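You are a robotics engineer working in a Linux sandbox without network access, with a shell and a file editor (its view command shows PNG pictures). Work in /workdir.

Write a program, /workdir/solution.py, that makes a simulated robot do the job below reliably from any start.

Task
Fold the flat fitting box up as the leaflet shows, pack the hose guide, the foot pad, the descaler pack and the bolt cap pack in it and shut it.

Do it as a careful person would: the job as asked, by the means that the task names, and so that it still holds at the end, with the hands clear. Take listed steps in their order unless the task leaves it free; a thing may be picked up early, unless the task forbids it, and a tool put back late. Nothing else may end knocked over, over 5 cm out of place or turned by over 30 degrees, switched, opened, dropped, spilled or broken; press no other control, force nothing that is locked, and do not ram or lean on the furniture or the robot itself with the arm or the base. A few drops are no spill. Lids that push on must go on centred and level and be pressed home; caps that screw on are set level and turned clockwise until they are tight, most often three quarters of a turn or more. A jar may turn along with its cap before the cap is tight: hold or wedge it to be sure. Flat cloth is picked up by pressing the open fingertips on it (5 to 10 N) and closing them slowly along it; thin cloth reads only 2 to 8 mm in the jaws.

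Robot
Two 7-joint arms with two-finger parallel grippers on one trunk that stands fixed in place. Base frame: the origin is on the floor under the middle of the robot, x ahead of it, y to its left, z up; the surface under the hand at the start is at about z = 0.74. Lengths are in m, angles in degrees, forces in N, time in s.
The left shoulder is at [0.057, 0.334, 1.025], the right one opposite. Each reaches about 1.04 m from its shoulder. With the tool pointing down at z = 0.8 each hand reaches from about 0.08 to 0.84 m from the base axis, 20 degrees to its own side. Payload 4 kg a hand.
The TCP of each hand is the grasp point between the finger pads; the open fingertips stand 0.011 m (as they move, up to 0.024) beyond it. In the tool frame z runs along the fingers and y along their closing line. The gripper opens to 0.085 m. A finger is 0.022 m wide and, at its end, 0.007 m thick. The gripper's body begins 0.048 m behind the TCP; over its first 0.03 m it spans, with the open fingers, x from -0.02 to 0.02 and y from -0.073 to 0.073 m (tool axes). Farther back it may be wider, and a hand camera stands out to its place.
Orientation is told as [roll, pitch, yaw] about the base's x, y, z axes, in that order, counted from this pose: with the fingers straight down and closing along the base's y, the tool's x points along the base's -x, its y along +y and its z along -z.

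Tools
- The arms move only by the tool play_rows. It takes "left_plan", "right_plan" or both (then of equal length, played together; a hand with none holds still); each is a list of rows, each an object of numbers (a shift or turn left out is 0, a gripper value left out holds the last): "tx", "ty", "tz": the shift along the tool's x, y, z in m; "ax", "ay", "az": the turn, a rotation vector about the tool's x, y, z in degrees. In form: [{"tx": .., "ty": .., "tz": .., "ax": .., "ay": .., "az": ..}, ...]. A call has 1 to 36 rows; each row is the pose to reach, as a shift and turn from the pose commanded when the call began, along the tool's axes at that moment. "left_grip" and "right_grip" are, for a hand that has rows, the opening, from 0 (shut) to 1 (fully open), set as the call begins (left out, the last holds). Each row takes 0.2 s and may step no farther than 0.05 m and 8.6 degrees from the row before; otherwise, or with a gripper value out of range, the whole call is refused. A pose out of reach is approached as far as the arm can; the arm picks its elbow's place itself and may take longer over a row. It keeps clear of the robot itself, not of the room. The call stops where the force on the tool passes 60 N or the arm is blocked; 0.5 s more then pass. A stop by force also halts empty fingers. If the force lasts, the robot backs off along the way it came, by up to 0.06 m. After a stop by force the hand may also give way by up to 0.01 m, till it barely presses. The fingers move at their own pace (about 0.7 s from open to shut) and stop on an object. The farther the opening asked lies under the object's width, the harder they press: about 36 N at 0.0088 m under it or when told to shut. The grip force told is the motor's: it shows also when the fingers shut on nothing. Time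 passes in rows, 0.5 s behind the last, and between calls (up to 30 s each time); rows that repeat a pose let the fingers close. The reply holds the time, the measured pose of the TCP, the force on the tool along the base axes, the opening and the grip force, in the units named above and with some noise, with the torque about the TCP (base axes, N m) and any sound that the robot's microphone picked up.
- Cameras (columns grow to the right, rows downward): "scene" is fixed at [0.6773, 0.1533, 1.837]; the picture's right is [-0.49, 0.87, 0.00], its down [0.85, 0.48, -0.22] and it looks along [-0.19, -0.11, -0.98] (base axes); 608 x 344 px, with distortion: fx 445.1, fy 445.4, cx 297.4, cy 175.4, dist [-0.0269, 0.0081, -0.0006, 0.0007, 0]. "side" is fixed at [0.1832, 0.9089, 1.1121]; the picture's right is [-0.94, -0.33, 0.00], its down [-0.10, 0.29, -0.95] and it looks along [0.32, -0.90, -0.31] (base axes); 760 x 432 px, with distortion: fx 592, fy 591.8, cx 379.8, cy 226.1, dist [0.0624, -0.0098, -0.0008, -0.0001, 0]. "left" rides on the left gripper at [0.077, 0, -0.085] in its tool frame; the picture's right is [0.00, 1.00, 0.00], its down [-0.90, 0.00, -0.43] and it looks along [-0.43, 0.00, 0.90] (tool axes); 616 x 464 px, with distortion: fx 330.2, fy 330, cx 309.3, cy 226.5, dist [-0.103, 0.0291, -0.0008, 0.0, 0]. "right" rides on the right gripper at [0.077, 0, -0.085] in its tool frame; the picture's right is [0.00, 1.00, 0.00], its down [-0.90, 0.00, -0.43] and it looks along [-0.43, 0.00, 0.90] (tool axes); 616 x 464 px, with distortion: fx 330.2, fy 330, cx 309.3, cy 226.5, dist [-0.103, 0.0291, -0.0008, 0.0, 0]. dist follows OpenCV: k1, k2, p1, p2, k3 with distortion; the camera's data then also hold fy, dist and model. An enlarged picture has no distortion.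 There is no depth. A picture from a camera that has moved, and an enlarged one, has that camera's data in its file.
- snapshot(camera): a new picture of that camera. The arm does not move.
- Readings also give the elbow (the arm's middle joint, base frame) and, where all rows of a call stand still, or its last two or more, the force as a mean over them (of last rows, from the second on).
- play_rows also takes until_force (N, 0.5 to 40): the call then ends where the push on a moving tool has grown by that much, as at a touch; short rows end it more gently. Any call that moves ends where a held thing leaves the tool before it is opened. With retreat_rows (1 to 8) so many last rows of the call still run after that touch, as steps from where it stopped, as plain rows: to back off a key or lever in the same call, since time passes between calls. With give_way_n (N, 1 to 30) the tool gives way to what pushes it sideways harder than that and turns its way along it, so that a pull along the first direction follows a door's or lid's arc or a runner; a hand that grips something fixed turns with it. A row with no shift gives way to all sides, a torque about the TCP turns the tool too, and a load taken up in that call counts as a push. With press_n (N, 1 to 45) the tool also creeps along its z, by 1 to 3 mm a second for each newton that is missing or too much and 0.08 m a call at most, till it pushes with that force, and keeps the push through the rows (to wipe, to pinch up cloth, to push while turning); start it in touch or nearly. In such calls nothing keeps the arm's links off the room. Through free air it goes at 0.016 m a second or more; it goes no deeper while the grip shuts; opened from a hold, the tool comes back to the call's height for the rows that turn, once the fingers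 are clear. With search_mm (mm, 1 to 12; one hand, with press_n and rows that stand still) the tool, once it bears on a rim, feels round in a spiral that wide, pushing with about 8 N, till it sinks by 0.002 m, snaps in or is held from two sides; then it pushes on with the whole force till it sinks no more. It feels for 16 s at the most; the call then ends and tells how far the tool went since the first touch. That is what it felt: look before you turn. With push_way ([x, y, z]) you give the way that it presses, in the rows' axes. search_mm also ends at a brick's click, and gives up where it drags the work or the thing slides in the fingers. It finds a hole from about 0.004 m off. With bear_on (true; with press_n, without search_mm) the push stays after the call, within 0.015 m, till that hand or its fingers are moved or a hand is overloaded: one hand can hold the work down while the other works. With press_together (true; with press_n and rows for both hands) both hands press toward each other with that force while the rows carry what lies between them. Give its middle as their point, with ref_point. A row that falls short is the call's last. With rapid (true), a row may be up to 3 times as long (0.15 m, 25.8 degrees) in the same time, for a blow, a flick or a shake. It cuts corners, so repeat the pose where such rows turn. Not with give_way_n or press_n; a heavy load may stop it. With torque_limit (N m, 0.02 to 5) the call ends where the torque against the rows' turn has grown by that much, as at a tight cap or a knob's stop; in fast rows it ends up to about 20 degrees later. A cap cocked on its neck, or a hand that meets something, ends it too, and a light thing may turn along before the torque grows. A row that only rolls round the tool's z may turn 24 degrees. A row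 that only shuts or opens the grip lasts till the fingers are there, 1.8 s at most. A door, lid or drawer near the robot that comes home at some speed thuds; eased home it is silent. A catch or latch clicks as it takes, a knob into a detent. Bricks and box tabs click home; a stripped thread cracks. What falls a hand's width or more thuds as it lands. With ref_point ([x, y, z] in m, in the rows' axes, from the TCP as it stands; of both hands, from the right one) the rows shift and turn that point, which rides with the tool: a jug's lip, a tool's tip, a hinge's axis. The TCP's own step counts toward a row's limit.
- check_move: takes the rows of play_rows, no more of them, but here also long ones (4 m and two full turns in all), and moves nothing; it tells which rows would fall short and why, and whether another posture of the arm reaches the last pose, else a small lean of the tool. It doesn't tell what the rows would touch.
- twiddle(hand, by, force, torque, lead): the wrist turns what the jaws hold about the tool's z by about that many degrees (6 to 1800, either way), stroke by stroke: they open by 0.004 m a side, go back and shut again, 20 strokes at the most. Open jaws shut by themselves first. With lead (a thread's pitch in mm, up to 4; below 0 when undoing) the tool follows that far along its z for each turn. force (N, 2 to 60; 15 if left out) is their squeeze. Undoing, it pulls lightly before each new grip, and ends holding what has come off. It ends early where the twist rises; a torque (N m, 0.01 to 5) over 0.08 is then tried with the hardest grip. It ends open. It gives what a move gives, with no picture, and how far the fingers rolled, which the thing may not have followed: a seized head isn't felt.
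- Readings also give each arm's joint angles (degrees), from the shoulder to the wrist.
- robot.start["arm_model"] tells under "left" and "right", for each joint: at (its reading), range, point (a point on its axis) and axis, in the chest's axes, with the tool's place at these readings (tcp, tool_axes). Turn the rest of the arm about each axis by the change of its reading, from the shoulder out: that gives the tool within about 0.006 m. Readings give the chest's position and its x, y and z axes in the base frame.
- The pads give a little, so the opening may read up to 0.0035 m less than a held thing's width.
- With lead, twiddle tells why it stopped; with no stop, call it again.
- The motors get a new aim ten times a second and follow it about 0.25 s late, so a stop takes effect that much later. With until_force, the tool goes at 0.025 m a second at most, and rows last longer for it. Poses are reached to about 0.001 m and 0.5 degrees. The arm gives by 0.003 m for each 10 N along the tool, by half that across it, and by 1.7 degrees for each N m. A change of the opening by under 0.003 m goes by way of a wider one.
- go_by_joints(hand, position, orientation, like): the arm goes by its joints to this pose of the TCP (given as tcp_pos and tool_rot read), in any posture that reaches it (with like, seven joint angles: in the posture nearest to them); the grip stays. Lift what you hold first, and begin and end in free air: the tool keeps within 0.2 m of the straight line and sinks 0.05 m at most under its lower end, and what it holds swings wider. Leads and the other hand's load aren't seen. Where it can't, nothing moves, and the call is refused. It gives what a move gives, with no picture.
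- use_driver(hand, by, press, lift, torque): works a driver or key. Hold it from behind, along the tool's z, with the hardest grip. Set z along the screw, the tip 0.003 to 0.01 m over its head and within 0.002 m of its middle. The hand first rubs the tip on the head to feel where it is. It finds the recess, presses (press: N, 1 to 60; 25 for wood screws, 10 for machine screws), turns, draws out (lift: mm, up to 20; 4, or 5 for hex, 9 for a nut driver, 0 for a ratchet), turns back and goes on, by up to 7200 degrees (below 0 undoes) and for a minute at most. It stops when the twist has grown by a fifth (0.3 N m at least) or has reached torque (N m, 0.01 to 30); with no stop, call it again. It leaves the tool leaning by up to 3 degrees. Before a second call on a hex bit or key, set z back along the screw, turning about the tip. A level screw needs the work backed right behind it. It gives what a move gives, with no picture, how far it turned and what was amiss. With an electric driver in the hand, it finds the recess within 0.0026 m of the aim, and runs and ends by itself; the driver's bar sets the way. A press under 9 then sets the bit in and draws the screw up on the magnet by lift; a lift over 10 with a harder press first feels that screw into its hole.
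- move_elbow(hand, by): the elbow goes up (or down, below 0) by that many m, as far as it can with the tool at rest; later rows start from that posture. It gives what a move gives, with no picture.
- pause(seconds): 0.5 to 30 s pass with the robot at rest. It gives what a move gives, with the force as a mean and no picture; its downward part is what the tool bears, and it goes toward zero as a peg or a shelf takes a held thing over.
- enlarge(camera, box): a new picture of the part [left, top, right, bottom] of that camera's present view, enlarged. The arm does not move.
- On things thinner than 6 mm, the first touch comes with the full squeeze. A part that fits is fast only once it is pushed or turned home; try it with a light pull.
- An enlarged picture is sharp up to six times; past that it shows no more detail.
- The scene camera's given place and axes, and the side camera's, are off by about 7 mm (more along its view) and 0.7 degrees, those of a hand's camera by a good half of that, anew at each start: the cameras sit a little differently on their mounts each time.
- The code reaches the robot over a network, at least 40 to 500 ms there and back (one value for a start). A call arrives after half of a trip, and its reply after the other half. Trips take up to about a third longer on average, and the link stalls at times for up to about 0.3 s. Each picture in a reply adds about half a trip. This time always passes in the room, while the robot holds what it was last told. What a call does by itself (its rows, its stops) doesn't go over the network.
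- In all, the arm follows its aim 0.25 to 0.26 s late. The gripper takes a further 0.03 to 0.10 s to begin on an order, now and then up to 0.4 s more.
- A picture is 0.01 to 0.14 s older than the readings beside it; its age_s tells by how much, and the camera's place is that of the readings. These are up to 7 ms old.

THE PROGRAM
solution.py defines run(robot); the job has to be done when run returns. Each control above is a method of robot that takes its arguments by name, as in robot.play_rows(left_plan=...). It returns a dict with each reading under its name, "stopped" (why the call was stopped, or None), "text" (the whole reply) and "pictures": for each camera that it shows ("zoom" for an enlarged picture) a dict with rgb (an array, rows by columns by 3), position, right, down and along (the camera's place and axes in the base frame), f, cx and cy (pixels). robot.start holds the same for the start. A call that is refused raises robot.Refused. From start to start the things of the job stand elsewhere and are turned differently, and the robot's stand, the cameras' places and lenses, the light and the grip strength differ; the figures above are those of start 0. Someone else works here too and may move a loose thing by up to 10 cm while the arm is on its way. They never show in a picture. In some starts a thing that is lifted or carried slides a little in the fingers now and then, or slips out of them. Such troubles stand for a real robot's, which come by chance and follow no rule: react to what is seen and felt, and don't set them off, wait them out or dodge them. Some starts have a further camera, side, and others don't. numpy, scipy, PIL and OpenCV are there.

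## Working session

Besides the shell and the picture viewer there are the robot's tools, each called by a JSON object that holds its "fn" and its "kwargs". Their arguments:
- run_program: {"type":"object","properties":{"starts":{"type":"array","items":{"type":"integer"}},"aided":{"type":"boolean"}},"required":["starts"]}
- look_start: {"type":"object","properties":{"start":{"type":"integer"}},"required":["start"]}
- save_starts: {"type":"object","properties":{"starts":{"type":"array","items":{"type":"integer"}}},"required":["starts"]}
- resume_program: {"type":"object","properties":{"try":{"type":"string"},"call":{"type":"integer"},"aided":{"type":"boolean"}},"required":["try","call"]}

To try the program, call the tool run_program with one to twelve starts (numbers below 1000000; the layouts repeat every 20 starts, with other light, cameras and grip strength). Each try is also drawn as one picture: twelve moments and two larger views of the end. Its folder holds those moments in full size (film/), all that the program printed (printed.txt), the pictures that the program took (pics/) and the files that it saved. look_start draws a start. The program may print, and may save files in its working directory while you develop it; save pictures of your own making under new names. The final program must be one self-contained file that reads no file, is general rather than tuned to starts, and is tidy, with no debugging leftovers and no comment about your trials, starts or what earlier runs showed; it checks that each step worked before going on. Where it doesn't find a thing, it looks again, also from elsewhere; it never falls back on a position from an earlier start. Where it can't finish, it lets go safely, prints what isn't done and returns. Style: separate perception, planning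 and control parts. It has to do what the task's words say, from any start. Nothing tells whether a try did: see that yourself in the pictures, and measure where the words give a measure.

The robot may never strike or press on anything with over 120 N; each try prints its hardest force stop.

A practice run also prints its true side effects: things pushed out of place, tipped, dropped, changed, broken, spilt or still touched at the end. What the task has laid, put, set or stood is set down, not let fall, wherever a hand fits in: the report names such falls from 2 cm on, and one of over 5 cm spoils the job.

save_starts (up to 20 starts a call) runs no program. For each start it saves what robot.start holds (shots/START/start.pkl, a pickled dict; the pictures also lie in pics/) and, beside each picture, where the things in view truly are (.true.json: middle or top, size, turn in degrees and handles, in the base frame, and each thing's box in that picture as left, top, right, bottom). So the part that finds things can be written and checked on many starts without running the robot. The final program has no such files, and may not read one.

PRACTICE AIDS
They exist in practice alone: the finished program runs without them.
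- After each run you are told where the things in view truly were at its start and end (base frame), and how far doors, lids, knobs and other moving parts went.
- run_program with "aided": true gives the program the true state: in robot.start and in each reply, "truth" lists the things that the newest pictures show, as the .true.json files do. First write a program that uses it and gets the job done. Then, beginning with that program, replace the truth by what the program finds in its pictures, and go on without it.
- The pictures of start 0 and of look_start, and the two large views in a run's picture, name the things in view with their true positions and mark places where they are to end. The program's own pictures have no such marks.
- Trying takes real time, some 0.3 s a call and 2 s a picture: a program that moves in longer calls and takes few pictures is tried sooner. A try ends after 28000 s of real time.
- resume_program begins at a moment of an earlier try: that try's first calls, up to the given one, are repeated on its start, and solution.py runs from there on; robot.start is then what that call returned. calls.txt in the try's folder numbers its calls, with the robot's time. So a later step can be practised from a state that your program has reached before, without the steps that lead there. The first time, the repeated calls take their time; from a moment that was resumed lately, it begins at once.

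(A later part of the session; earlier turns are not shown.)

View /workdir/runs/073_start181/film.png

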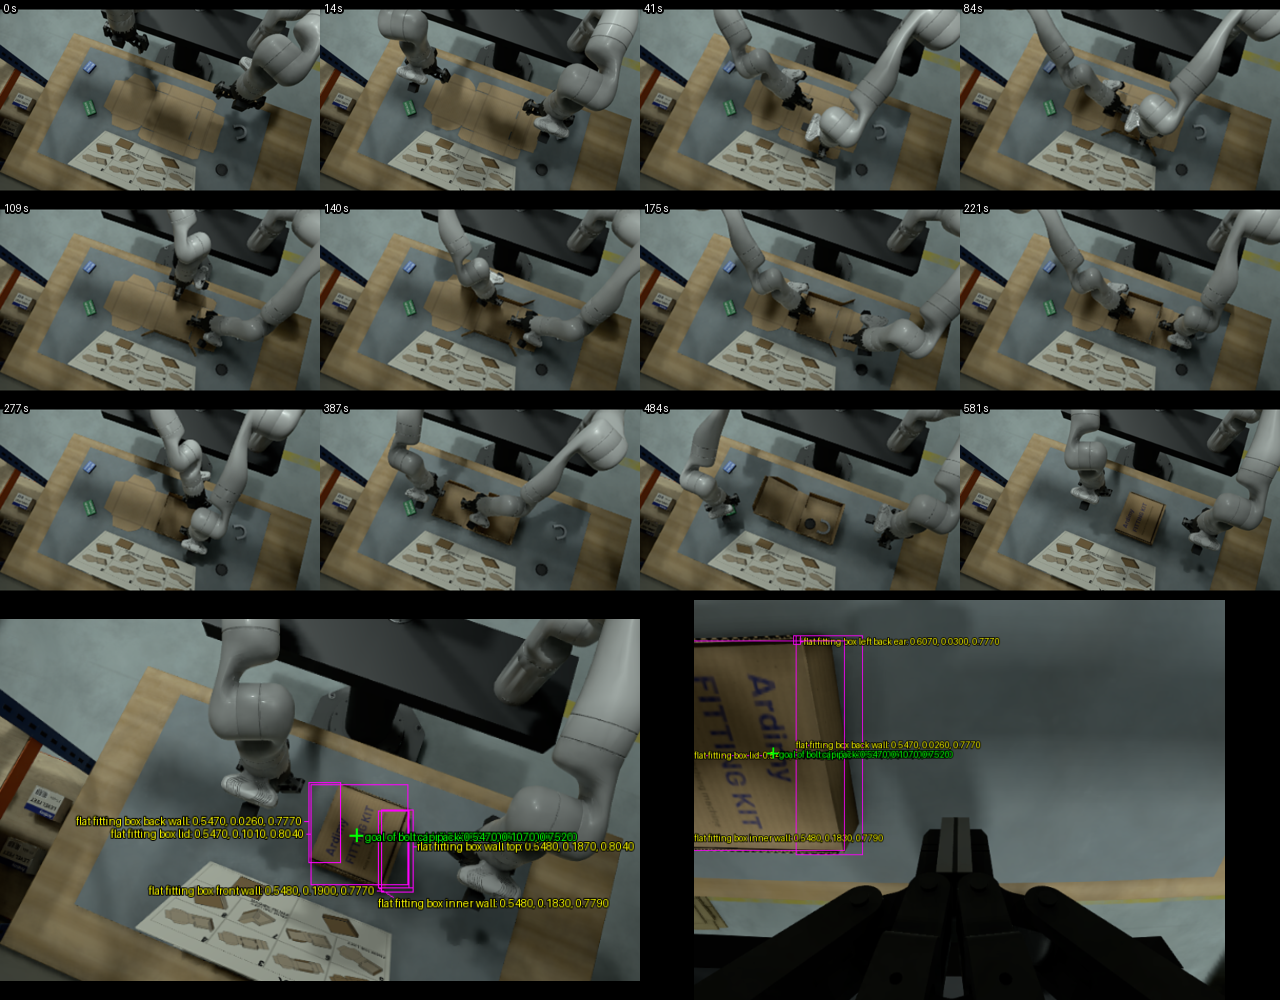

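```bash
cd /workdir; ls; wc -l src/*.py; cat src/f_job.py
```

```text
__pycache__
dev
geo.py
last.sh
lay.py
lg.sh
lg2.sh
lg3.sh
lk.py
mk.sh
mka.sh
mkf.sh
mont.py
ortho_items.py
pics
runs
shots
sm.sh
solution.py
src
start0
  127 src/a_geometry.py
  119 src/b_things.py
   45 src/c_aided.py
  421 src/c_perception.py
  343 src/d_planning.py
  172 src/e_control.py
  528 src/f_job.py
  117 src/z_dev.py
 1872 total

# ======================================================================== the job

# Where a hand bears down to keep the box in place, and where the other one waits meanwhile.
Hold = namedtuple('Hold', 'hand place yaw lean force waiting')

FOR_FAR_SIDE = Hold(RIGHT, (0, -45, CARD), 0, 35, 42, ((90, 50, TRAVEL), 90))
FOR_NEAR_SIDE = Hold(LEFT, (0, 45, CARD), 180, 35, 42, ((-90, -50, TRAVEL), -90))
FOR_FRONT = Hold(RIGHT, (0, -35, CARD), 0, 30, 40, ((60, 130, TRAVEL), 15, Y * 15))
FOR_LID_EDGES = Hold(LEFT, (0, -170, CARD), 180, 35, 42, ((60, -290, TRAVEL), -90))
FOR_RAISING = Hold(LEFT, (50, 72.5, 56), 180, 40, 30, ((0, -340, TRAVEL), -180, -Y * 32))
FOR_SHUTTING = Hold(LEFT, (50, 72.5, 56), 180, 40, 30, ((-35, -380, 190), -35, -Y * 30))

# Places and yaws of the left and the right hand for looking at the whole table.
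SURVEY = ((((-20, 90, 280), 15), ((-20, -270, 280), -15)),
          (((0, 130, 260), 180), ((0, -270, 240), -180)),
          (((0, 215, 270), 90), ((0, -360, 270), -90)),
          (((0, 110, 240), 90), ((0, -270, 240), -90)))

LOCKED = dict.fromkeys(('front', 'ridge', 'inner', 'far side', 'near side', 'far front ear', 'near front ear'), 90)
UNROLLED = {'front': 50, 'ridge': 8, 'inner': 80}
SPRUNG = 18     # a panel that stands up this far lets the shut fingers in behind it
RAISED = 36     # the front wall stays up this far once it has stood upright
HELD_UP = 80    # only its tabs keep the front wall up this far
LID_UP = 17     # from this angle of the back wall on, the shut fingers get in under the lid
TRIES = 6


def require(condition, trouble):
    if not condition:
        raise Trouble(trouble)


def springs_back_to(crease):
    return 0.62 * crease - 4


class Job:
    """The steps of the job. Each ends by checking its effect, and can be begun again after any trouble."""

    def __init__(self, robot):
        self.robot, self.rig = robot, Rig(robot)
        self.reach, self.eyes = Reach(self.rig.shoulder, self.rig.shortfall), Eyes(robot, self.rig)
        self.box, self.spots = None, {}
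        self.held, self.gripping, self.retries = None, None, 0

    def steps(self):
        """Each step's name, what does it, and the panels that it moves."""
        steps = [('find the blank', self.survey, ())]
        for su, hold in ((FAR, FOR_FAR_SIDE), (NEAR, FOR_NEAR_SIDE)):
            panels = [f'{END[su]} {panel}' for panel in ('side', 'front ear', 'back ear')]
            steps.append((f'fold the {panels[0]}', partial(self.fold_side, su, hold), panels))
        for su, sv, which in ((NEAR, -1, 'back'), (FAR, -1, 'back'), (FAR, 1, 'front'), (NEAR, 1, 'front')):
            panels = [f'{END[su]} side', f'{END[su]} {which} ear']
            steps.append((f'fold the {panels[1]}', partial(self.fold_ear, su, sv, *panels), panels))
        steps.append(('roll the front wall', self.roll_front, ('front', 'inner')))
        for name in ('far wing', 'near wing', 'flap'):
            steps.append((f'fold the {name}', partial(self.fold_lid_edge, name), (name,)))
        steps.append(('raise the lid', self.raise_lid, ('back', 'lid', 'flap')))
        steps += [(f'pack the {name}', partial(self.pack, name), ()) for name in PARTS]
        return steps + [('shut the lid', self.shut_lid, ('back', 'lid', 'flap'))]

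    def attempt(self, what, step, panels):
        """Does a step; after trouble, lets go, looks afresh and begins it again. Tells whether it got done."""
        for self.retries in range(TRIES):
            try:
                if self.retries and self.box:
                    self.look_afresh(panels)
                step()
                return True
            except (Trouble, self.robot.Refused) as trouble:
                print(f'Trouble in "{what}": {trouble}')
                self.withdraw()
        return False

    # ------------------------------------------------------------------ looking

    def look(self, expected=None):
        """Brings the box up to date; `expected` gives the panels that have moved, with their likely angles."""
        expected = expected or {}
        box = self.box.folded(expected)
        self.box = self.eyes.track(box, self.eyes.views_of(box), list(expected))

    def travel(self, aims, **options):
        """Takes hands to aims in the free air."""
        self.rig.go({hand: way_over(self.rig.aim[hand], aim, self.box) for hand, aim in aims.items()},
                    slack=np.inf, **options)

    def view_from(self, poses):
        """Pictures from these poses of the hands. A hand that is in the other one's way goes first."""
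        aims = {hand: self.box.aim(*pose) for hand, pose in zip(HANDS, poses)}
        for hand, aim in aims.items():
            if OWN_SIDE[hand] * (aim.place - self.rig.aim[hand].place)[1] > 140:
                self.travel({hand: aim})
        self.travel(aims, rest=2)
        return self.eyes.snapshots(*HANDS, SCENE)

    def look_round(self):
        return [view for poses in SURVEY for view in self.view_from(poses)]

    def look_afresh(self, panels):
        views = self.view_from(SURVEY[-1])
        self.raise_elbows(hand for hand in HANDS if self.rig.joints[hand][5] < 10)
        self.box = self.eyes.track(self.box, views, panels)

    def raise_elbows(self, hands):
        """Gives arms the posture that they work in: the elbow up, the wrist bent down."""
        for hand in hands:
            aside = OWN_SIDE[hand] * 260 + (0.5 * self.box.centre[1] if self.box else 0)
            self.rig.take_posture(hand, Aim((400, aside, 1050), OWN_SIDE[hand] * 45), (0, 15, -10, 90, 5, 75, 110))

    def survey(self):
        eyes = self.eyes
        self.box = None if self.retries else eyes.find_blank(eyes.first_views)
        self.raise_elbows(HANDS)
        self.box = self.box or eyes.find_blank(eyes.snapshots(*HANDS, SCENE))
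        require(self.box, 'the blank is not to be seen')
        views = self.look_round()
        self.box = eyes.calibrate(self.box, views, height_doubt=10)
        self.box = eyes.calibrate(self.feel_height(), views, height_doubt=0.01)
        self.spots = eyes.find_parts(PARTS, views, self.box)

    def feel_height(self):
        """The box at the height that a touch on its lid tells."""
        rig, box = self.rig, self.box
        rig.go({RIGHT: [box.aim((0, -190, height), -90) for height in (TRAVEL, 25)]}, grip={RIGHT: 0}, rest=1)
        require(rig.move({RIGHT: box.aim((0, -190, -20), -90)}, until_force=3), 'the blank is not to be felt')
        rig.pause(0.5)
        height = rig.where(RIGHT)[2] - CARD
        rig.go({RIGHT: box.aim((0, -190, TRAVEL), -90)}, rest=1)
        return Box((*box.centre[:2], height), box.yaw)

    # ------------------------------------------------------------------ holding and letting go

    def hold(self, hold):
        """Bears down on the box with the shut fingers of one hand, while the other one gets ready."""
        if self.held is hold:
            return
        self.let_go()
        rig, hand, other = self.rig, hold.hand, HANDS[hold.hand == LEFT]

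        def over(height):
            return self.box.aim(vec(*hold.place) + Z * height, hold.yaw, Y * OWN_SIDE[hand] * hold.lean)

        for _ in range(3):
            above = over(TRAVEL - hold.place[2])
            self.travel({hand: above, other: self.box.aim(*hold.waiting)}, grip={hand: 0}, rest=2)
            self.look()
            if gap(above.frame, over(TRAVEL - hold.place[2]).frame)[0] < 15:
                break
        rig.go({hand: [over(50), over(10)]}, step=30, rest=2)
        self.held = hold
        rig.press(hand, -Z, hold.force, bear_on=True)
        rig.press(hand, -Z, hold.force, rows=5, shift=0.6 * rig.force[hand] * (1, 1, 0), bear_on=True)
        self.look()
        miss = self.box.local(rig.where(hand)) - hold.place
        require(length(miss[:2]) < 15 and abs(miss[2]) < 8 and rig.force[hand][2] > hold.force / 2,
                'the hand does not bear on the box')

    def let_go(self):
        if self.held:
            hand, self.held = self.held.hand, None
            self.rise(hand)

    def rise(self, hand):
        rig = self.rig
        rig.relax(hand, 18)
        rig.go({hand: rig.aim[hand].plus(Z * max(0, TRAVEL - self.box.local(rig.aim[hand].place)[2]))})

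    def withdraw(self):
        """Sets down what a hand still grips, and draws both hands back along their fingers."""
        rig = self.rig
        try:
            if self.gripping:
                hand, opening = self.gripping
                rig.move({hand: rig.aim[hand].plus(-Z * self.box.local(rig.where(hand))[2])}, until_force=3)
                rig.move({hand: rig.aim[hand]}, grip={hand: opening}, rest=4)
            for hand in HANDS if self.box else ():
                height = self.box.local(rig.where(hand))[2]
                if height < TRAVEL + 40:
                    rig.relax(hand)
                    back = rig.aim[hand].plus(-rig.aim[hand].axes[:, 2] * np.clip(TRAVEL - height, 50, 100))
                    rig.move({hand: [back, back.plus(Z * 40)]}, step=20, rest=2)
        except (Trouble, self.robot.Refused) as trouble:
            print(f'Trouble in letting go: {trouble}')
        self.held = self.gripping = None

    # ------------------------------------------------------------------ sides, wings and flap

    def lift_edge(self, hand, name, along, yaw, top=62):
        """Presses an open finger against a flat panel's edge and takes the edge up."""
        rig, plan = self.rig, EdgeFold(self.box, name, along, yaw)
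        rig.go({hand: plan.open_at(6, 75)}, grip={hand: OPEN}, rest=2)
        rig.go({hand: plan.open_at(6, 4)}, step=25, rest=1)
        rig.press(hand, -Z, 3, rows=7)
        if self.box.local(rig.where(hand))[2] > CARD / 2:
            rig.go({hand: plan.making_room()}, step=15, rest=1)
            rig.press(hand, -Z, 3, rows=7)
        rig.press(hand, self.box.axes @ -plan.out, 13, rows=12)
        rig.go({hand: plan.lifting(rig.aim[hand], top)}, rest=2)
        rig.go({hand: plan.letting_go()}, step=15, rest=2)
        self.look({name: springs_back_to(top)})
        require(self.box.folds[name] > SPRUNG, f'the edge of the {name} did not come up')

    def crease(self, hand, name, along, yaw, goal):
        """Takes a sprung panel over to the angle `goal` with the shut fingers, and keeps it there a while."""
        rig, plan = self.rig, EdgeFold(self.box, name, along, yaw)
        start = self.box.folds[name] - 9
        sideways = np.abs(np.cross(plan.out, Z)) * (OWN_SIDE[hand] if plan.out[0] else -1)
        options = [(out, sideways * aside) for out, aside in ((8, 0), (4, 0), (4, 10), (0, 10), (0, 20), (-4, 22))]
        leans = self.reach.choose(hand, options, lambda option: plan.hooking(start, option))
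        above, *behind = plan.hooking(start, leans)
        rig.go({hand: above}, grip={hand: 0}, rest=3)
        angle = min(135, goal)
        rig.go({hand: behind + [plan.shut_at(a, leans) for a in np.linspace(start, angle, 14)[1:]]}, step=25, rest=1)
        for _ in range(8):
            short = goal - plan.angle_at(rig.where(hand), leans)
            if short < 1.5 or length(rig.force[hand]) > 28:
                break
            angle += min(12, 1.4 * short)
            rig.go({hand: plan.shut_at(angle, leans)}, rest=1)
        rig.pause(4)
        rig.go({hand: [plan.shut_at(a, leans) for a in (140, 120, 100, 85) if a < goal]
                + [plan.shut_at(75, leans).plus(Z * 45)]})
        rig.go({hand: self.box.aim(plan.hinge - plan.out * 25 + Z * TRAVEL, yaw)}, rest=2)

    def fold_edge(self, hand, name, along, yaw, goal, least, pushed_along=()):
        """Folds a panel until it stays at the angle `least` or more."""
        if self.box.folds[name] >= least:
            return
        if self.box.folds[name] <= SPRUNG:
            self.lift_edge(hand, name, along, yaw)
        else:
            goal += 3 * self.retries
        self.crease(hand, name, along, yaw, goal)
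        self.look({name: springs_back_to(goal), **dict(pushed_along)})
        require(self.box.folds[name] >= least, f'the {name} springs back too far')

    def fold_side(self, su, hold):
        self.hold(hold)
        ears = {f'{END[su]} {which} ear': -42 for which in ('front', 'back')}
        self.fold_edge(LEFT if su == FAR else RIGHT, f'{END[su]} side', su * 35, su * 90, 159, 86, ears)

    def fold_lid_edge(self, name):
        self.hold(FOR_LID_EDGES)
        if name == 'flap':
            self.rig.go({RIGHT: self.box.aim((0, -320, TRAVEL), -180)})
            self.fold_edge(RIGHT, name, 0, -180, 100, 50)
        else:
            self.rig.go({RIGHT: self.box.aim((60 * PANELS[name].out[0], -280, TRAVEL), -90)})
            self.fold_edge(RIGHT, name, -245, -90, 153, 84)

    # ------------------------------------------------------------------ ears

    def fold_ear(self, su, sv, side, name):
        hand, hold, goal, least = (LEFT, FOR_FRONT, 150, 79) if sv > 0 else (RIGHT, FOR_NEAR_SIDE, 163, 86)
        if self.box.folds[name] >= least:
            return
        self.hold(hold)
        rig, start, goal = self.rig, self.box.folds[name] - 14, goal + 3 * self.retries

        def sweep(lean):
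            return ear_sweep(self.box, su, sv, self.box.folds[side], 15 * sv, lean)

        behind = sweep(self.reach.choose(hand, (15, 20, 25, 30), lambda lean: [sweep(lean)(start)]))
        rig.go({hand: [behind(start, TRAVEL - 10), behind(start, 65)]}, grip={hand: 0}, rest=2)
        rig.go({hand: [behind(a) for a in np.linspace(start, goal, 20)]}, step=25, rest=2)
        rig.pause(3)
        rig.go({hand: [behind(goal - 25), behind(goal - 50), behind(goal - 65, 10), behind(goal - 70, 60),
                       behind(goal - 70, 100)]}, rest=2)
        self.look({side: 89, name: 89})
        require(self.box.folds[name] >= least, f'the {name} springs back too far')

    # ------------------------------------------------------------------ the front wall

    def raise_front(self):
        rig = self.rig
        if self.box.folds['inner'] <= SPRUNG:
            rig.go({LEFT: EdgeFold(self.box, 'inner', 0, FrontRoll.YAW).open_at(6, TRAVEL)})
            self.lift_edge(LEFT, 'inner', 0, FrontRoll.YAW, 68)
        above, *way = FrontRoll(self.box).raising()
        rig.go({LEFT: above}, grip={LEFT: 0}, rest=3)
        rig.go({LEFT: way}, step=20, rest=1)
        rig.pause(2)
        rig.go({LEFT: [way[-1].plus(self.box.axes @ vec(0, 55, -5)), way[-1].plus(self.box.axes @ vec(0, 80, 50))]},
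               step=25, rest=2)
        self.look({'front': 52, 'inner': self.box.folds['inner']})
        require(self.box.folds['front'] >= RAISED, 'the front wall did not come up')

    def roll_front(self):
        """Rolls the front wall over the ears and locks it. It stands upright only if its tabs hold."""
        if self.box.folds['front'] < HELD_UP:
            self.rig.heard = ''
            self.hold(FOR_FRONT)
            if self.box.folds['front'] < RAISED:
                self.raise_front()
            self.pinch_front()
            self.press_tabs_home()
            self.box = self.box.folded(LOCKED)
            self.look({'front': 90})
        self.box = self.box.folded(UNROLLED if self.box.folds['front'] < HELD_UP else LOCKED)
        require(self.box.folds['front'] >= HELD_UP, 'the front wall sprang open')
        if 'click' not in self.rig.heard:
            self.hold(FOR_RAISING)
            self.rig.press(LEFT, -Z, 42)
            self.let_go()

    def pinch_front(self):
        rig, plan = self.rig, FrontRoll(self.box)
        above, *way = plan.rolling()
        rig.go({LEFT: above}, grip={LEFT: plan.OPENING}, rest=2)
        rig.go({LEFT: way}, step=25, rest=2)
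        self.box = self.box.folded(UNROLLED)
        self.gripping = (LEFT, OPEN)
        for aim, grip in plan.pinching():
            rig.go({LEFT: aim}, grip={LEFT: grip}, rest=3 if grip else 5)
        require(6 < rig.opening[LEFT] < 24, 'the rolled wall is not between the fingers')

    def press_tabs_home(self):
        """The right hand presses on top of the rolled wall, which the left one keeps closed with a light pinch."""
        rig = self.rig
        rig.press(LEFT, -Z, 22, bear_on=True)
        self.let_go()
        for inward, lean, pinch in ((3, (-12, -20), 8.5), (1, (-12, -12), 10), (3, (-6, -24), 6)):
            v = self.box.local(rig.where(LEFT))[1] - inward
            rig.go({RIGHT: [self.box.aim((-60, 20, 115), 0, (-12, -22))]
                    + [self.box.aim((-52, v, height), 0, lean) for height in (100, 70)]}, rest=2)
            rig.press(RIGHT, -Z, 15, rows=6, bear_on=True)
            rig.relax(LEFT)
            rig.go({LEFT: rig.aim[LEFT]}, grip={LEFT: pinch}, rest=3)
            for force in (25, 33, 41):
                rig.press(RIGHT, -Z, force, rows=6, shift=0.6 * rig.force[RIGHT] * (1, 1, 0))
            self.rise(RIGHT)
            if 'click' in rig.heard:
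                break
        rig.relax(LEFT)
        rig.go({LEFT: rig.aim[LEFT]}, grip={LEFT: 30 if 'click' in rig.heard else OPEN}, rest=4)
        self.gripping = None
        rig.go({LEFT: rig.aim[LEFT].plus(Z * 105), RIGHT: self.box.aim((-80, -120, TRAVEL), -30)}, rest=2)

    # ------------------------------------------------------------------ the lid

    def raise_lid(self):
        rig = self.rig
        if self.box.folds['back'] > LID_UP:
            return
        self.hold(FOR_RAISING)
        options = ((0, 28), (-20, 28), (-40, 22), (-40, 12))
        plan = self.reach.choose(RIGHT, [LidRaising(self.box, *option) for option in options], LidRaising.whole)
        above, *way = plan.reaching()
        rig.go({RIGHT: above}, grip={RIGHT: plan.OPENING}, rest=2)
        rig.go({RIGHT: way}, step=20, rest=1)
        self.gripping = (RIGHT, plan.OPENING)
        rig.go({RIGHT: rig.aim[RIGHT]}, grip={RIGHT: 0}, rest=4)
        rig.go({RIGHT: plan.lifting()}, laden=True, step=20, rest=1)
        rig.pause(4)
        rig.go({RIGHT: plan.lowering()}, laden=True, step=25, rest=1)
        rig.go({RIGHT: rig.aim[RIGHT]}, grip={RIGHT: 60}, rest=3)
        self.gripping = None
        rig.go({RIGHT: [rig.aim[RIGHT].plus(-rig.aim[RIGHT].axes[:, 2] * 60), self.box.aim((0, -380, 190), -180)]},
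               step=30, rest=2)
        self.let_go()
        self.box = self.box.folded({'lid': 2})
        self.look({'back': 28, 'lid': 2, 'flap': plan.flap})
        require(self.box.folds['back'] > LID_UP, 'the lid fell back')

    def shut_lid(self):
        rig = self.rig
        if self.box.folds['back'] + self.box.folds['lid'] < 160:
            self.tuck_flap()
        plan = LidClosing(self.box, self.box.folds['flap'])
        rig.go({RIGHT: [plan.on_top(height) for height in (TRAVEL, 95, 76)]}, step=12, grip={RIGHT: 0}, rest=1)
        if self.held:
            rig.go({LEFT: [rig.here(LEFT), rig.here(LEFT).plus(self.box.axes @ vec(0, 50, 70))]}, step=20, rest=2)
            self.held = None
        for height in (67, 62.5 - self.retries):
            rig.go({RIGHT: plan.on_top(height)}, step=8, rest=4)
        rig.go({RIGHT: plan.on_top(TRAVEL)})
        rig.go({LEFT: self.box.aim((0, 190, 160), 180), RIGHT: self.box.aim((0, -190, 160), -180)}, rest=2)
        self.box = self.box.folded({'back': 89, 'flap': 88})
        self.look({'lid': 91})
        require(self.box.folds['lid'] > 86, 'the lid is not down')

    def tuck_flap(self):
        """Brings the lid over, and steers its flap in behind the front wall."""
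        rig = self.rig
        self.hold(FOR_SHUTTING)
        plan = LidClosing(self.box, self.box.folds['flap'])
        rig.go({RIGHT: plan.behind(180 - self.box.folds['back'] - self.box.folds['lid'])}, step=30, grip={RIGHT: 0})
        rig.go({RIGHT: plan.standing_up()}, step=25, rest=1)
        rig.go({RIGHT: plan.coming_over()}, step=20, rest=1)
        rig.go({RIGHT: plan.tucking(self.reach.choose(RIGHT, (8, 4, 0, -4, -8), plan.tucking))}, step=12, rest=1)
        rig.go({RIGHT: rig.aim[RIGHT].plus(self.box.axes @ vec(0, 14, 4))}, step=20, rest=1)
        rig.go({RIGHT: [rig.aim[RIGHT].plus(Z * 50), plan.on_top(TRAVEL)]}, rest=2)
        self.box = self.box.folded({'back': 88, 'flap': 92})
        self.look({'lid': 82})
        require(self.box.folds['lid'] > 72, 'the flap did not stay in')

    # ------------------------------------------------------------------ packing

    def others(self, name):
        """For each of the other parts, points along its top edge."""
        return [placed(PARTS[other], spot) for other, spot in self.spots.items() if spot and other != name]

    def obstacles(self, name):
        return np.vstack([self.box.rim(5), *self.others(name)])

    def grasp(self, name, hand):
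        return grasp_for(name, hand, self.spots[name], self.box, self.obstacles(name))

    def spot_near(self, name, hand, near):
        """Where a part lies near a place: on the board, on the box's floor, or on top of another part."""
        spot = self.eyes.find_part(name, hand, near, self.box, 110)
        if not spot:
            return None
        under = self.box.under(spot.centre)
        if self.box.surrounds(under) and any(clearance(name, spot, rim) < -8 for rim in self.others(name)):
            return self.eyes.find_part(name, hand, under + Z * PART_HEIGHT, self.box, 30)
        return Spot(under, spot.yaw)

    def hover_over(self, name):
        """Brings the hand that suits over the place where a part is thought to be. Gives that hand and its grasp."""
        u, v, _ = self.box.local(self.spots[name].centre)
        hand = LEFT if v > 81 or (v > -81 and u > -89 and PARTS[name].slot[0] > 0) else RIGHT
        other, grasp = HANDS[hand == LEFT], self.grasp(name, hand)
        if hand == LEFT and self.box.local(self.rig.aim[other].place)[1] > -200:
            self.travel({other: self.box.aim((0, -380, 170), -90)})
        if hand == RIGHT and self.box.local(self.rig.aim[other].place)[1] < 200:
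            self.travel({other: self.box.aim((0, 220, 170), 90)})
        self.travel({hand: grasp.aim.plus(Z * TRAVEL)}, grip={hand: grasp.opening}, rest=2)
        return hand, grasp

    def locate(self, name):
        """Finds a part from close by, and sees to it that it can be gripped. Gives the hand over it and its grasp."""
        ruled_out, doubtful, slides = [], self.retries > 1, 0
        if self.retries > 2:
            self.spots[name] = None
        for _ in range(7):
            if not self.spots[name]:
                self.spots.update(self.eyes.find_parts([name], self.look_round(), self.box, ruled_out))
            before = self.spots[name]
            require(before, f'the {name} is not to be seen')
            hand, hovering = self.hover_over(name)
            near = self.box.under(before.centre)
            self.spots[name] = spot = self.spot_near(name, hand, near)
            if not spot:
                place = self.eyes.find_stray(name, hand, near, self.box, self.others(name))
                if place is None or not self.slide(name, hand, Spot(place, before.yaw), place):
                    ruled_out.append(near)
                continue
            grasp = self.grasp(name, hand)
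            if gap(grasp.aim.frame, hovering.aim.frame)[0] > 20:
                continue
            if slides >= 2 or grasp.room > 0 and (slides or not doubtful):
                return hand, grasp
            self.slide(name, hand, spot, spot.centre + turn(Z * spot.yaw) @ PARTS[name].top)
            slides += 1
        raise Trouble(f'the {name} is not to be found lying flat')

    def slide(self, name, hand, spot, place):
        """Presses on a part at a place and slides it to where there is room. One that stands or leans falls flat.

        Tells whether there was something to press on.
        """
        rig, obstacles = self.rig, self.obstacles(name)
        goal = roomier_spot(name, hand, spot, self.box, obstacles)
        top = roomiest(hand, place + Z * PART_HEIGHT, None, 0, [0], self.box, obstacles).aim
        rig.go({hand: [top.plus(Z * (TRAVEL - PART_HEIGHT)), top.plus(Z * 60)]}, grip={hand: 0}, rest=3)
        touched = rig.move({hand: top.plus(-Z * 8)}, until_force=2)
        if touched:
            shifts = [goal.centre - spot.centre]
            if rig.where(hand)[2] > top.place[2] + 8:
                way = shifts[0] / max(1, length(shifts[0]))
                shifts = [shifts[0] + 15 * way, shifts[0] + 20 * way + 20 * np.cross(Z, way)]
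            rig.move({hand: [rig.aim[hand].plus(shift) for shift in shifts]}, step=7, way=-Z, press_n=3)
            self.spots[name] = goal
        self.rise(hand)
        self.look()
        return touched

    def pack(self, name):
        rig, part = self.rig, PARTS[name]
        hand, grasp = self.locate(name)
        spot = self.spots[name]
        rig.go({hand: [grasp.aim.plus(Z * height) for height in (TRAVEL, 62)]}, grip={hand: grasp.opening})
        rig.go({hand: grasp.aim.plus(Z * 18)}, step=20, rest=1)
        rig.move({hand: grasp.aim}, until_force=8)
        self.gripping = (hand, grasp.opening)
        rig.go({hand: rig.aim[hand]}, grip={hand: part.width - 12}, rest=4)
        require(abs(rig.opening[hand] - part.width) < 6, f'the fingers missed the {name}')
        try:
            self.carry_in(name, hand, spot, grasp.aim)
        finally:
            self.spots[name] = Spot(self.box.under(rig.where(hand)), spot.yaw + rig.aim[hand].yaw - grasp.aim.yaw)
            if rig.opening[hand] < part.width - 6:
                self.gripping = None
        goal = rig.aim[hand]
        rig.go({hand: goal}, grip={hand: part.width + 7}, rest=3)
        self.gripping = None
        rig.go({hand: [goal.plus(Z * 25), goal.plus(Z * TRAVEL)]}, step=25, rest=2)
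        self.spots[name] = spot = self.eyes.find_part(name, hand, self.box.under(goal.place), self.box, 40)
        require(spot and length(self.box.local(spot.centre)[:2] - part.slot) < 14 + 2 * self.retries,
                f'the {name} is not in its place')

    def carry_in(self, name, hand, spot, grip):
        """Takes a gripped part into the box and down until the floor bears it."""
        rig = self.rig
        rig.go({hand: grip.plus(Z * (CARRY_LOW - GRIP_HEIGHT))}, laden=True, step=20)
        way = way_to_box(hand, rig.aim[hand], setting_down(name, hand, spot, grip, self.box), self.box)
        rig.go({hand: way}, laden=True, step=28, rest=2)
        self.look()
        goal = setting_down(name, hand, spot, grip, self.box)
        rig.go({hand: [goal.plus(Z * 35), goal.plus(Z * 22)]}, laden=True, step=20, rest=1)
        rig.move({hand: goal.plus(-Z * 4)}, until_force=2.5)
        highest = 12 if self.retries < 2 else PART_HEIGHT + 4     # it may have to lie on a part that has shifted
        require(rig.where(hand)[2] < goal.place[2] + highest, f'the {name} does not get down to the floor')
        require(rig.opening[hand] > PARTS[name].width - 6, f'the {name} slipped out of the fingers')


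def run(robot):
    job = Job(robot)
    steps = job.steps()
    while steps and job.attempt(*steps[0]):
        steps.pop(0)
    if steps:
        print('Not done: ' + '; '.join(what for what, _, _ in steps) + '.')
    else:
        print('The box is folded, packed and shut.')
```

```bash
cd /workdir; cat src/d_planning.py
```

```text
# ======================================================================== planning

OWN_SIDE = {LEFT: 1, RIGHT: -1}
ARM_FOLDED, ARM_STRETCHED = 255.0, 712.0    # from the shoulder to the wrist, with some reserve
TRAVEL = 125.0      # a height of the fingertips that clears all panels but the raised lid


class Reach:
    """Chooses among plans by what the arms can reach."""

    def __init__(self, shoulder, shortfall):
        self.shoulder, self.shortfall = shoulder, shortfall

    def choose(self, hand, options, aims_of):
        """The first option whose aims the arm gets along with ease, or else the one that comes nearest."""
        def strain(option):
            aims = aims_of(option)
            stretch = max(length(aim.wrist - self.shoulder[hand]) for aim in aims)
            return self.shortfall(hand, aims), max(ARM_STRETCHED, stretch)

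        return min(options, key=strain)


def eased(aim, shoulder):
    """The aim, leaning away from the shoulder if the wrist would come too near it."""
    *away, up = aim.wrist - shoulder
    lack = max(0, np.sqrt(max(0, ARM_FOLDED ** 2 - up ** 2)) - length(away))
    return Aim(aim.place, aim.yaw, aim.lean + vec(*away, 0) / length(away) * bearing(lack, WRIST_TO_TCP), aim.point)


def upright(angle):
    """The direction in the v-z plane at an angle from v."""
    return vec(0, cos(angle), sin(angle))


def touching(box, place, normal, yaw, lean):
    """The shut fingers' end laid against a surface."""
    aim = box.aim(place, yaw, lean, tip() - 3 * Z)
    across = np.abs(aim.axes.T @ box.axes @ normal)
    return aim.plus(box.axes @ normal * (3 + 8 * across[0] + 4 * across[1]))


class EdgeFold:
    """Aims for folding a panel that lies flat: an open finger lifts its edge, the shut fingers crease it."""

    def __init__(self, box, name, along, yaw):
        panel = PANELS[name]
        self.box, self.yaw, self.out, self.reach = box, yaw, panel.out, panel.reach
        self.hinge = panel.hinge + along * np.abs(np.cross(panel.out, Z))
        self.outer_finger = np.sign(turn(Z * yaw) @ Y @ panel.out)
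        self.crease_point = tip_ball(0, -self.outer_finger)

    def open_at(self, beyond, height, lean=3):
        """The outer finger's pad so far beyond the flat panel's edge."""
        place = self.hinge + self.out * (self.reach + beyond) + Z * (height - CARD / 2)
        return self.box.aim(place, self.yaw, self.out * lean, tip(OPEN, self.outer_finger))

    def making_room(self):
        """Nudges off a part that lies so close to the edge that the finger doesn't get down."""
        return [self.open_at(0, 8), self.open_at(16, 8), self.open_at(8, 4)]

    def lifting(self, start, top=62):
        """The arc of the caught edge, from the aim that presses on it."""
        return [start.plus(self.box.axes @ (Z * self.reach * sin(a)
                                            - self.out * (self.reach * (1 - cos(a)) + 1.5 * np.radians(a))))
                for a in np.linspace(0, top, 6)[1:]]

    def letting_go(self):
        return [self.open_at(-10, self.reach, 5), self.open_at(6, self.reach - 5, 5),
                self.open_at(8, self.reach + 25, 5)]

    def shut_at(self, angle, leans, lap=9):
        """The shut fingers behind the panel at this angle, leaning outward and sideways."""
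        outward, sideways = leans
        if self.out[0] == FAR:      # the leaflet stands close behind the far edges
            outward = np.clip(0.75 * (angle - 27), -4, outward)
        along = self.out * cos(angle) + Z * sin(angle)
        behind = self.out * sin(angle) - Z * cos(angle)
        if angle + outward < 90:
            place = (along * self.reach + behind * CARD / 2 + (self.out * cos(outward) - Z * sin(outward)) * 4
                     - (self.out * sin(outward) + Z * cos(outward)) * lap)
        else:
            place = along * (self.reach - lap) + behind * 5.5
        corner = 9 * sin(length(sideways)) * max(0, -cos(angle))
        return self.box.aim(self.hinge + place + Z * corner, self.yaw, self.out * outward + sideways,
                            self.crease_point)

    def hooking(self, angle, leans):
        """From above, down beside the sprung edge, then behind it."""
        first = self.shut_at(angle, leans)
        beside = first.plus(self.box.axes @ self.out * 9)
        return [beside.plus(Z * 55), beside, first]

    def angle_at(self, place, leans):
        """The angle of the panel if the crease point is at this place of the room."""
        offset = self.box.local(place) - self.hinge
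        out, up = offset @ self.out, offset[2] - 9 * sin(length(leans[1]))
        return bearing(up, out) + np.degrees(np.arcsin(5.5 / np.hypot(out, up)))


def ear_sweep(box, su, sv, side_angle, yaw, lean):
    """A function that gives the shut fingers' aim behind an ear at any angle of it."""
    def behind(angle, rise=0):
        height = 10 + 10 * max(0, sin(angle))
        hinge = vec(su * (89 + height / np.tan(np.radians(side_angle))), sv * 78, height + rise)
        along = Y * sv * cos(angle) - X * su * sin(angle)
        normal = X * su * cos(angle) + Y * sv * sin(angle)
        axes = turn(Z * yaw)
        half = 11 * abs(normal @ axes[:, 0]) + 6 * abs(normal @ axes[:, 1]) + 1.5
        return box.aim(hinge + along * 43 + normal * half, yaw, Y * sv * lean + X * su * 3 * cos(angle))
    return behind


class FrontRoll:
    """The left hand's aims for raising the front wall and rolling its inner wall over the ears."""
    YAW, OPENING, AT_U = 180, 44, 52

    def __init__(self, box):
        self.box = box
        self.front, self.bend = box.folds['front'], box.folds['ridge'] + box.folds['inner']

    def _ridge(self, front, kink=12):
        return vec(self.AT_U, 81.5, CARD / 2) + 53 * upright(front) + 6.9 * upright(front + kink)

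    def _under_inner(self, front, more, lap):
        inner = EdgeFold(self.box, 'inner', self.AT_U, self.YAW)
        inner.hinge, inner.reach = self._ridge(front, np.clip(more / 2, 0, 12)), 53.1
        return inner.shut_at(front + self.bend + more, (25, 0 * X), lap)

    def _under_front(self, front):
        return EdgeFold(self.box, 'front', self.AT_U, self.YAW).shut_at(front, (25, 0 * X), min(12, front / 2))

    def raising(self):
        """The shut fingers go under the sprung inner wall and take the front wall up by it.

        Where the inner wall is creased too far for that, they go under the front wall itself.
        """
        if self.bend > 55:
            way = [self._under_front(front) for front in np.linspace(max(10, self.front - 9), 90, 8)]
        else:
            stages = ((2, 2, 18), (5, 10, 22), (9, 20, 26), (16, 27, 30), (30, 27, 32), (45, 26, 34), (60, 26, 35))
            way = [self._under_inner(self.front, -7, 16)]
            way += [self._under_inner(min(75, self.front + up), more, lap) for up, more, lap in stages]
            way += [self._under_inner(front, 26, 35) for front in (76, 92)]
        beside = way[0].plus(self.box.axes @ Y * 14)
        return [beside.plus(self.box.axes @ vec(0, 20, 55)), beside] + way

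    def rolling(self):
        """The inner finger bends the inner wall over; the outer one then stands the front wall up under it.

        The inner finger keeps its distance from the crease, since its pad does not slide on the card.
        """
        def on_inner(front, slope):
            return self.box.aim(self._ridge(front) + 38 * upright(slope) + 5.5 * upright(slope - 90), self.YAW, Y * 40,
                                tip_ball(self.OPENING, 1))

        def behind_front(front, height, lean):
            place = vec(self.AT_U, 81.5, CARD / 2) + height * upright(front) + 5 * upright(front - 90)
            return self.box.aim(place, self.YAW, Y * lean, tip_ball(self.OPENING, -1))

        rest = self.front + self.bend
        slopes = np.linspace(rest - 20, max(130, rest + 5), 6)
        fronts = self.front + np.clip(0.7 * (slopes - rest), 0, 35)
        way = [on_inner(front, slope) for front, slope in zip(fronts, slopes)]
        way += [behind_front(front, 43, 40) for front in np.arange(fronts[-1], 76, 12)]
        way += [behind_front(*stage) for stage in ((86, 47, 40), (89, 47, 40), (89, 43, 30), (89, 39, 22))]
        return [way[0].plus(self.box.axes @ vec(0, 10, 50))] + way

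    def pinching(self):
        """Pairs of an aim and a grip that close the fingers round the folded wall."""
        stages = ((66, 38, 12, 36), (70, 29, 0, 29), (73, 23, 0, 21), (77, 21, 0, 12), (78, 24, 0, 0))
        return [(self.box.aim((self.AT_U, v, z), self.YAW, Y * lean, tip(max(9, grip))), grip)
                for v, z, lean, grip in stages]


class LidRaising:
    """The right hand's aims for taking the lid up by its flap. The lid is kept taut, so that the back wall rises."""
    OPENING = 26

    def __init__(self, box, u, most_lean):
        self.box, self.u, self.most_lean = box, u, most_lean
        self.back, self.lid, self.flap = (box.folds[name] for name in ('back', 'lid', 'flap'))

    def _on_flap(self, back, lid, flap, pull=0.0):
        corner = vec(self.u, -81.5, CARD / 2) + 53.1 * upright(180 - back) + (153 + pull) * upright(180 - back - lid)
        slope = max(90 - self.most_lean, 180 - back - lid - flap)
        return self.box.aim(corner + 19 * upright(slope), -180, Y * (90 - slope), tip(CARD))

    def reaching(self):
        grip = self._on_flap(self.back, self.lid, self.flap)
        return [grip.plus(-grip.axes[:, 2] * distance) for distance in (90, 45, 0)]

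    def lifting(self):
        backs = np.linspace(self.back + self.lid, 80, 9)[1:]
        return [self._on_flap(back, 0, self.flap - back / 8, 1.0) for back in backs]

    def lowering(self):
        return [self._on_flap(back, 4, self.flap + 12) for back in (65, 55, 45, 35, 28)]

    def whole(self):
        return self.reaching() + self.lifting() + self.lowering()


class LidClosing:
    """The right hand's aims for bringing the lid over and tucking its flap in."""
    AT_U = -35

    def __init__(self, box, flap):
        self.box, self.flap = box, flap

    def _on_lid(self, slope, past, bend, yaw, lean_v, lean_u):
        """The shut fingers on the outside of the lid, which points at `slope` from v.

        They lie `past` its front corner on the flap, which is bent by `bend`, or before it if below 0.
        """
        bend = bend or self.flap + 1
        back = min(90, 174 - slope)
        corner = vec(self.AT_U, -81.5, CARD / 2) + 53.1 * upright(180 - back) + 153 * upright(slope)
        normal = upright(slope + 90 - np.clip(past / 8 + 0.5, 0, 1) * bend)
        place = corner + past * upright(slope - bend * (past > 0)) + normal * CARD / 2
        return touching(self.box, place, normal, yaw, Y * lean_v - X * lean_u)

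    def _path(self, stages):
        return [self._on_lid(*stage) for stage in stages]

    def behind(self, slope):
        start = self._on_lid(min(165, slope + 14), -15, None, -35, -40, 7)
        return [start.plus(self.box.axes @ vec(0, -60, 130)), start.plus(self.box.axes @ vec(0, -45, 35)), start]

    def standing_up(self):
        """Up to the vertical, then low on the lid to set the back wall against the ears."""
        return self._path([(145, -18, None, -35, -40, 7), (130, -18, None, -30, -40, 7), (115, -18, None, -20, -40, 5),
                           (100, -18, None, -10, -40, 5), (92, -60, None, 0, -40, 8), (85, -100, None, 0, -38, 10),
                           (75, -98, None, 0, -32, 12)])

    def coming_over(self):
        return self._path([(62, -88, None, 0, -22, 18), (54, -60, None, 0, -12, 22), (47, -35, None, 0, -5, 25),
                           (42, -8, None, 0, 0, 30)])

    def tucking(self, lean_v):
        bend = self.flap
        return self._path([(42, 5, bend + 1, 0, min(0, lean_v), 30), (42, 15, bend + 3, 0, min(0, lean_v), 30),
                           (42, 28, bend + 5, 0, min(0, lean_v), 30), (39, 28, max(78, bend + 10), 0, lean_v - 4, 32)]
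                          + [(slope, 28, bend, 0, lean_v, 35)
                             for slope, bend in ((33, 92), (27, 104), (21, 110), (17, 110), (13.5, 106))])

    def on_top(self, height):
        return self.box.aim((self.AT_U, 45, height), 0, -X * 35)


GRIP_HEIGHT = 3.5       # of the fingertips over a part's underside
CARRY_LOW, CARRY_HIGH = 42.0, 98.0      # even a part that hangs tilted then clears the walls
AMPLE = 4.0     # room beside the fingers

Grasp = namedtuple('Grasp', 'aim opening room')


def room_for_hand(aim, opening, obstacles):
    """How far the hand stays from some points as it comes straight down to an aim."""
    x, y, z = carry(np.linalg.inv(aim.frame), obstacles).T
    blocks = [(0, -11, 11, opening / 2 + 7), (38, -18, 18, opening / 2 + 26), (55, -20, 20, opening / 4 + 52),
              (80, -38, 38, 73), (80, 0, 100, 24), (125, -48, 100, 48)]
    return min(np.max([low - x, x - high, np.abs(y) - half], axis=0)[aim.point[2] - z >= height].min(initial=99)
               for height, low, high, half in blocks)


def roomiest(hand, place, yaws, width, openings, box, obstacles):
    """The way to come down on a place: as wide open and with as little turn of the wrist as there is room for."""
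    easiest = box.yaw + OWN_SIDE[hand] * 100
    yaws = box.yaw + np.arange(-180, 181, 15) if yaws is None else yaws
    yaws = sorted((yaw for yaw in yaws if abs(yaw - easiest) <= 115), key=lambda yaw: abs(yaw - easiest))
    aims = [Aim(place, yaw, point=tip(width)) for yaw in yaws]
    grasps = [Grasp(aim, opening, room_for_hand(aim, opening, obstacles)) for opening in openings for aim in aims]
    return max(grasps, key=lambda grasp: min(grasp.room, AMPLE))


def grasp_for(name, hand, spot, box, obstacles):
    """The grip on a part that lies at a spot."""
    part = PARTS[name]
    place = spot.centre + turn(Z * spot.yaw) @ part.grip + Z * GRIP_HEIGHT
    yaws = None if part.across is None else spot.yaw + part.across - 90 + 180 * np.arange(-3, 3)
    openings = [min(OPEN, part.width + spare) for spare in (24, 14, 8)]
    return roomiest(hand, place, yaws, part.width, openings, box, obstacles)


def clearance(name, spot, points):
    """How far a part at a spot is from some points, as seen from above; below 0 if it covers any."""
    beyond = np.abs((points - spot.centre) @ turn(Z * spot.yaw))[:, :2] - PARTS[name].outline.max(axis=0)
    return beyond.max(axis=1).min()


def roomier_spot(name, hand, spot, box, obstacles):
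    """The nearest spot that a part can be slid to in a straight line, and where there is room to grip it."""
    least, farthest = min(2, clearance(name, spot, obstacles) - 2), max(146, abs(box.local(spot.centre)[0]) + 1)
    options = [(-np.inf, spot)]
    for way in box.yaw + np.arange(0, 360, 30):
        for distance in range(15, 140, 10):
            moved = Spot(spot.centre + turn(Z * way) @ X * distance, spot.yaw)
            if clearance(name, moved, obstacles) < least or abs(box.local(moved.centre)[0]) > farthest:
                break
            room = grasp_for(name, hand, moved, box, obstacles).room
            options.append((min(room, clearance(name, moved, obstacles), AMPLE) - distance / 50, moved))
    return max(options, key=lambda option: option[0])[1]


def setting_down(name, hand, spot, grip, box):
    """The aim that stands a part, gripped with the aim `grip`, in its place in the box."""
    part = PARTS[name]
    yaw = box.yaw + 90 * OWN_SIDE[hand]
    off_centre = turn(Z * (spot.yaw + yaw - grip.yaw)) @ part.grip
    return Aim(box.world((*part.slot, CARD + GRIP_HEIGHT)) + off_centre, yaw, point=grip.point)


def way_to_box(hand, start, goal, box):
    """From over a part's place to over its place in the box: low but for the wall, and round the raised lid."""
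    def at(u, v, height, yaw):
        return box.aim((u, v, height), yaw, point=goal.point)

    (u, v, _), (goal_u, goal_v, _) = box.local(start.place), box.local(goal.place)
    end = at(goal_u, goal_v, CARRY_LOW, goal.yaw - box.yaw)
    if box.surrounds(start.place):
        return [end]
    if hand == LEFT and v > 135:
        way = [at(goal_u, 150, CARRY_LOW, 90), at(goal_u, 135, CARRY_HIGH, 90)]
    elif hand == LEFT or v > -90:
        way = [at(u, v, CARRY_HIGH, start.yaw - box.yaw)]
    else:
        way = [at(-148, -90, CARRY_LOW, -15), at(-148, -40, CARRY_HIGH, -15)]
        if u > -100 or v < -330:
            way = [at(u, min(v, -385), CARRY_LOW, start.yaw - box.yaw), at(-120, -385, CARRY_LOW, -20),
                   at(-148, -330, CARRY_LOW, -15)] + way
    return way + [end.plus(Z * (CARRY_HIGH - CARRY_LOW)), end]


def way_over(start, goal, box):
    """From one aim to another, over the raised lid if it stands between them or near."""
    rim = box.local(box.rim())
    tall = rim[rim[:, 2] > 80]
    ends = box.local(np.array([start.place, goal.place]))
    if not len(tall) or ends[:, 1].min() > tall[:, 1].max() + 110 or ends[:, 1].max() < tall[:, 1].min() - 110:
        return [goal]
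    return [aim.plus(Z * max(0, tall[:, 2].max() + 30 - end[2])) for aim, end in zip((start, goal), ends)] + [goal]
```

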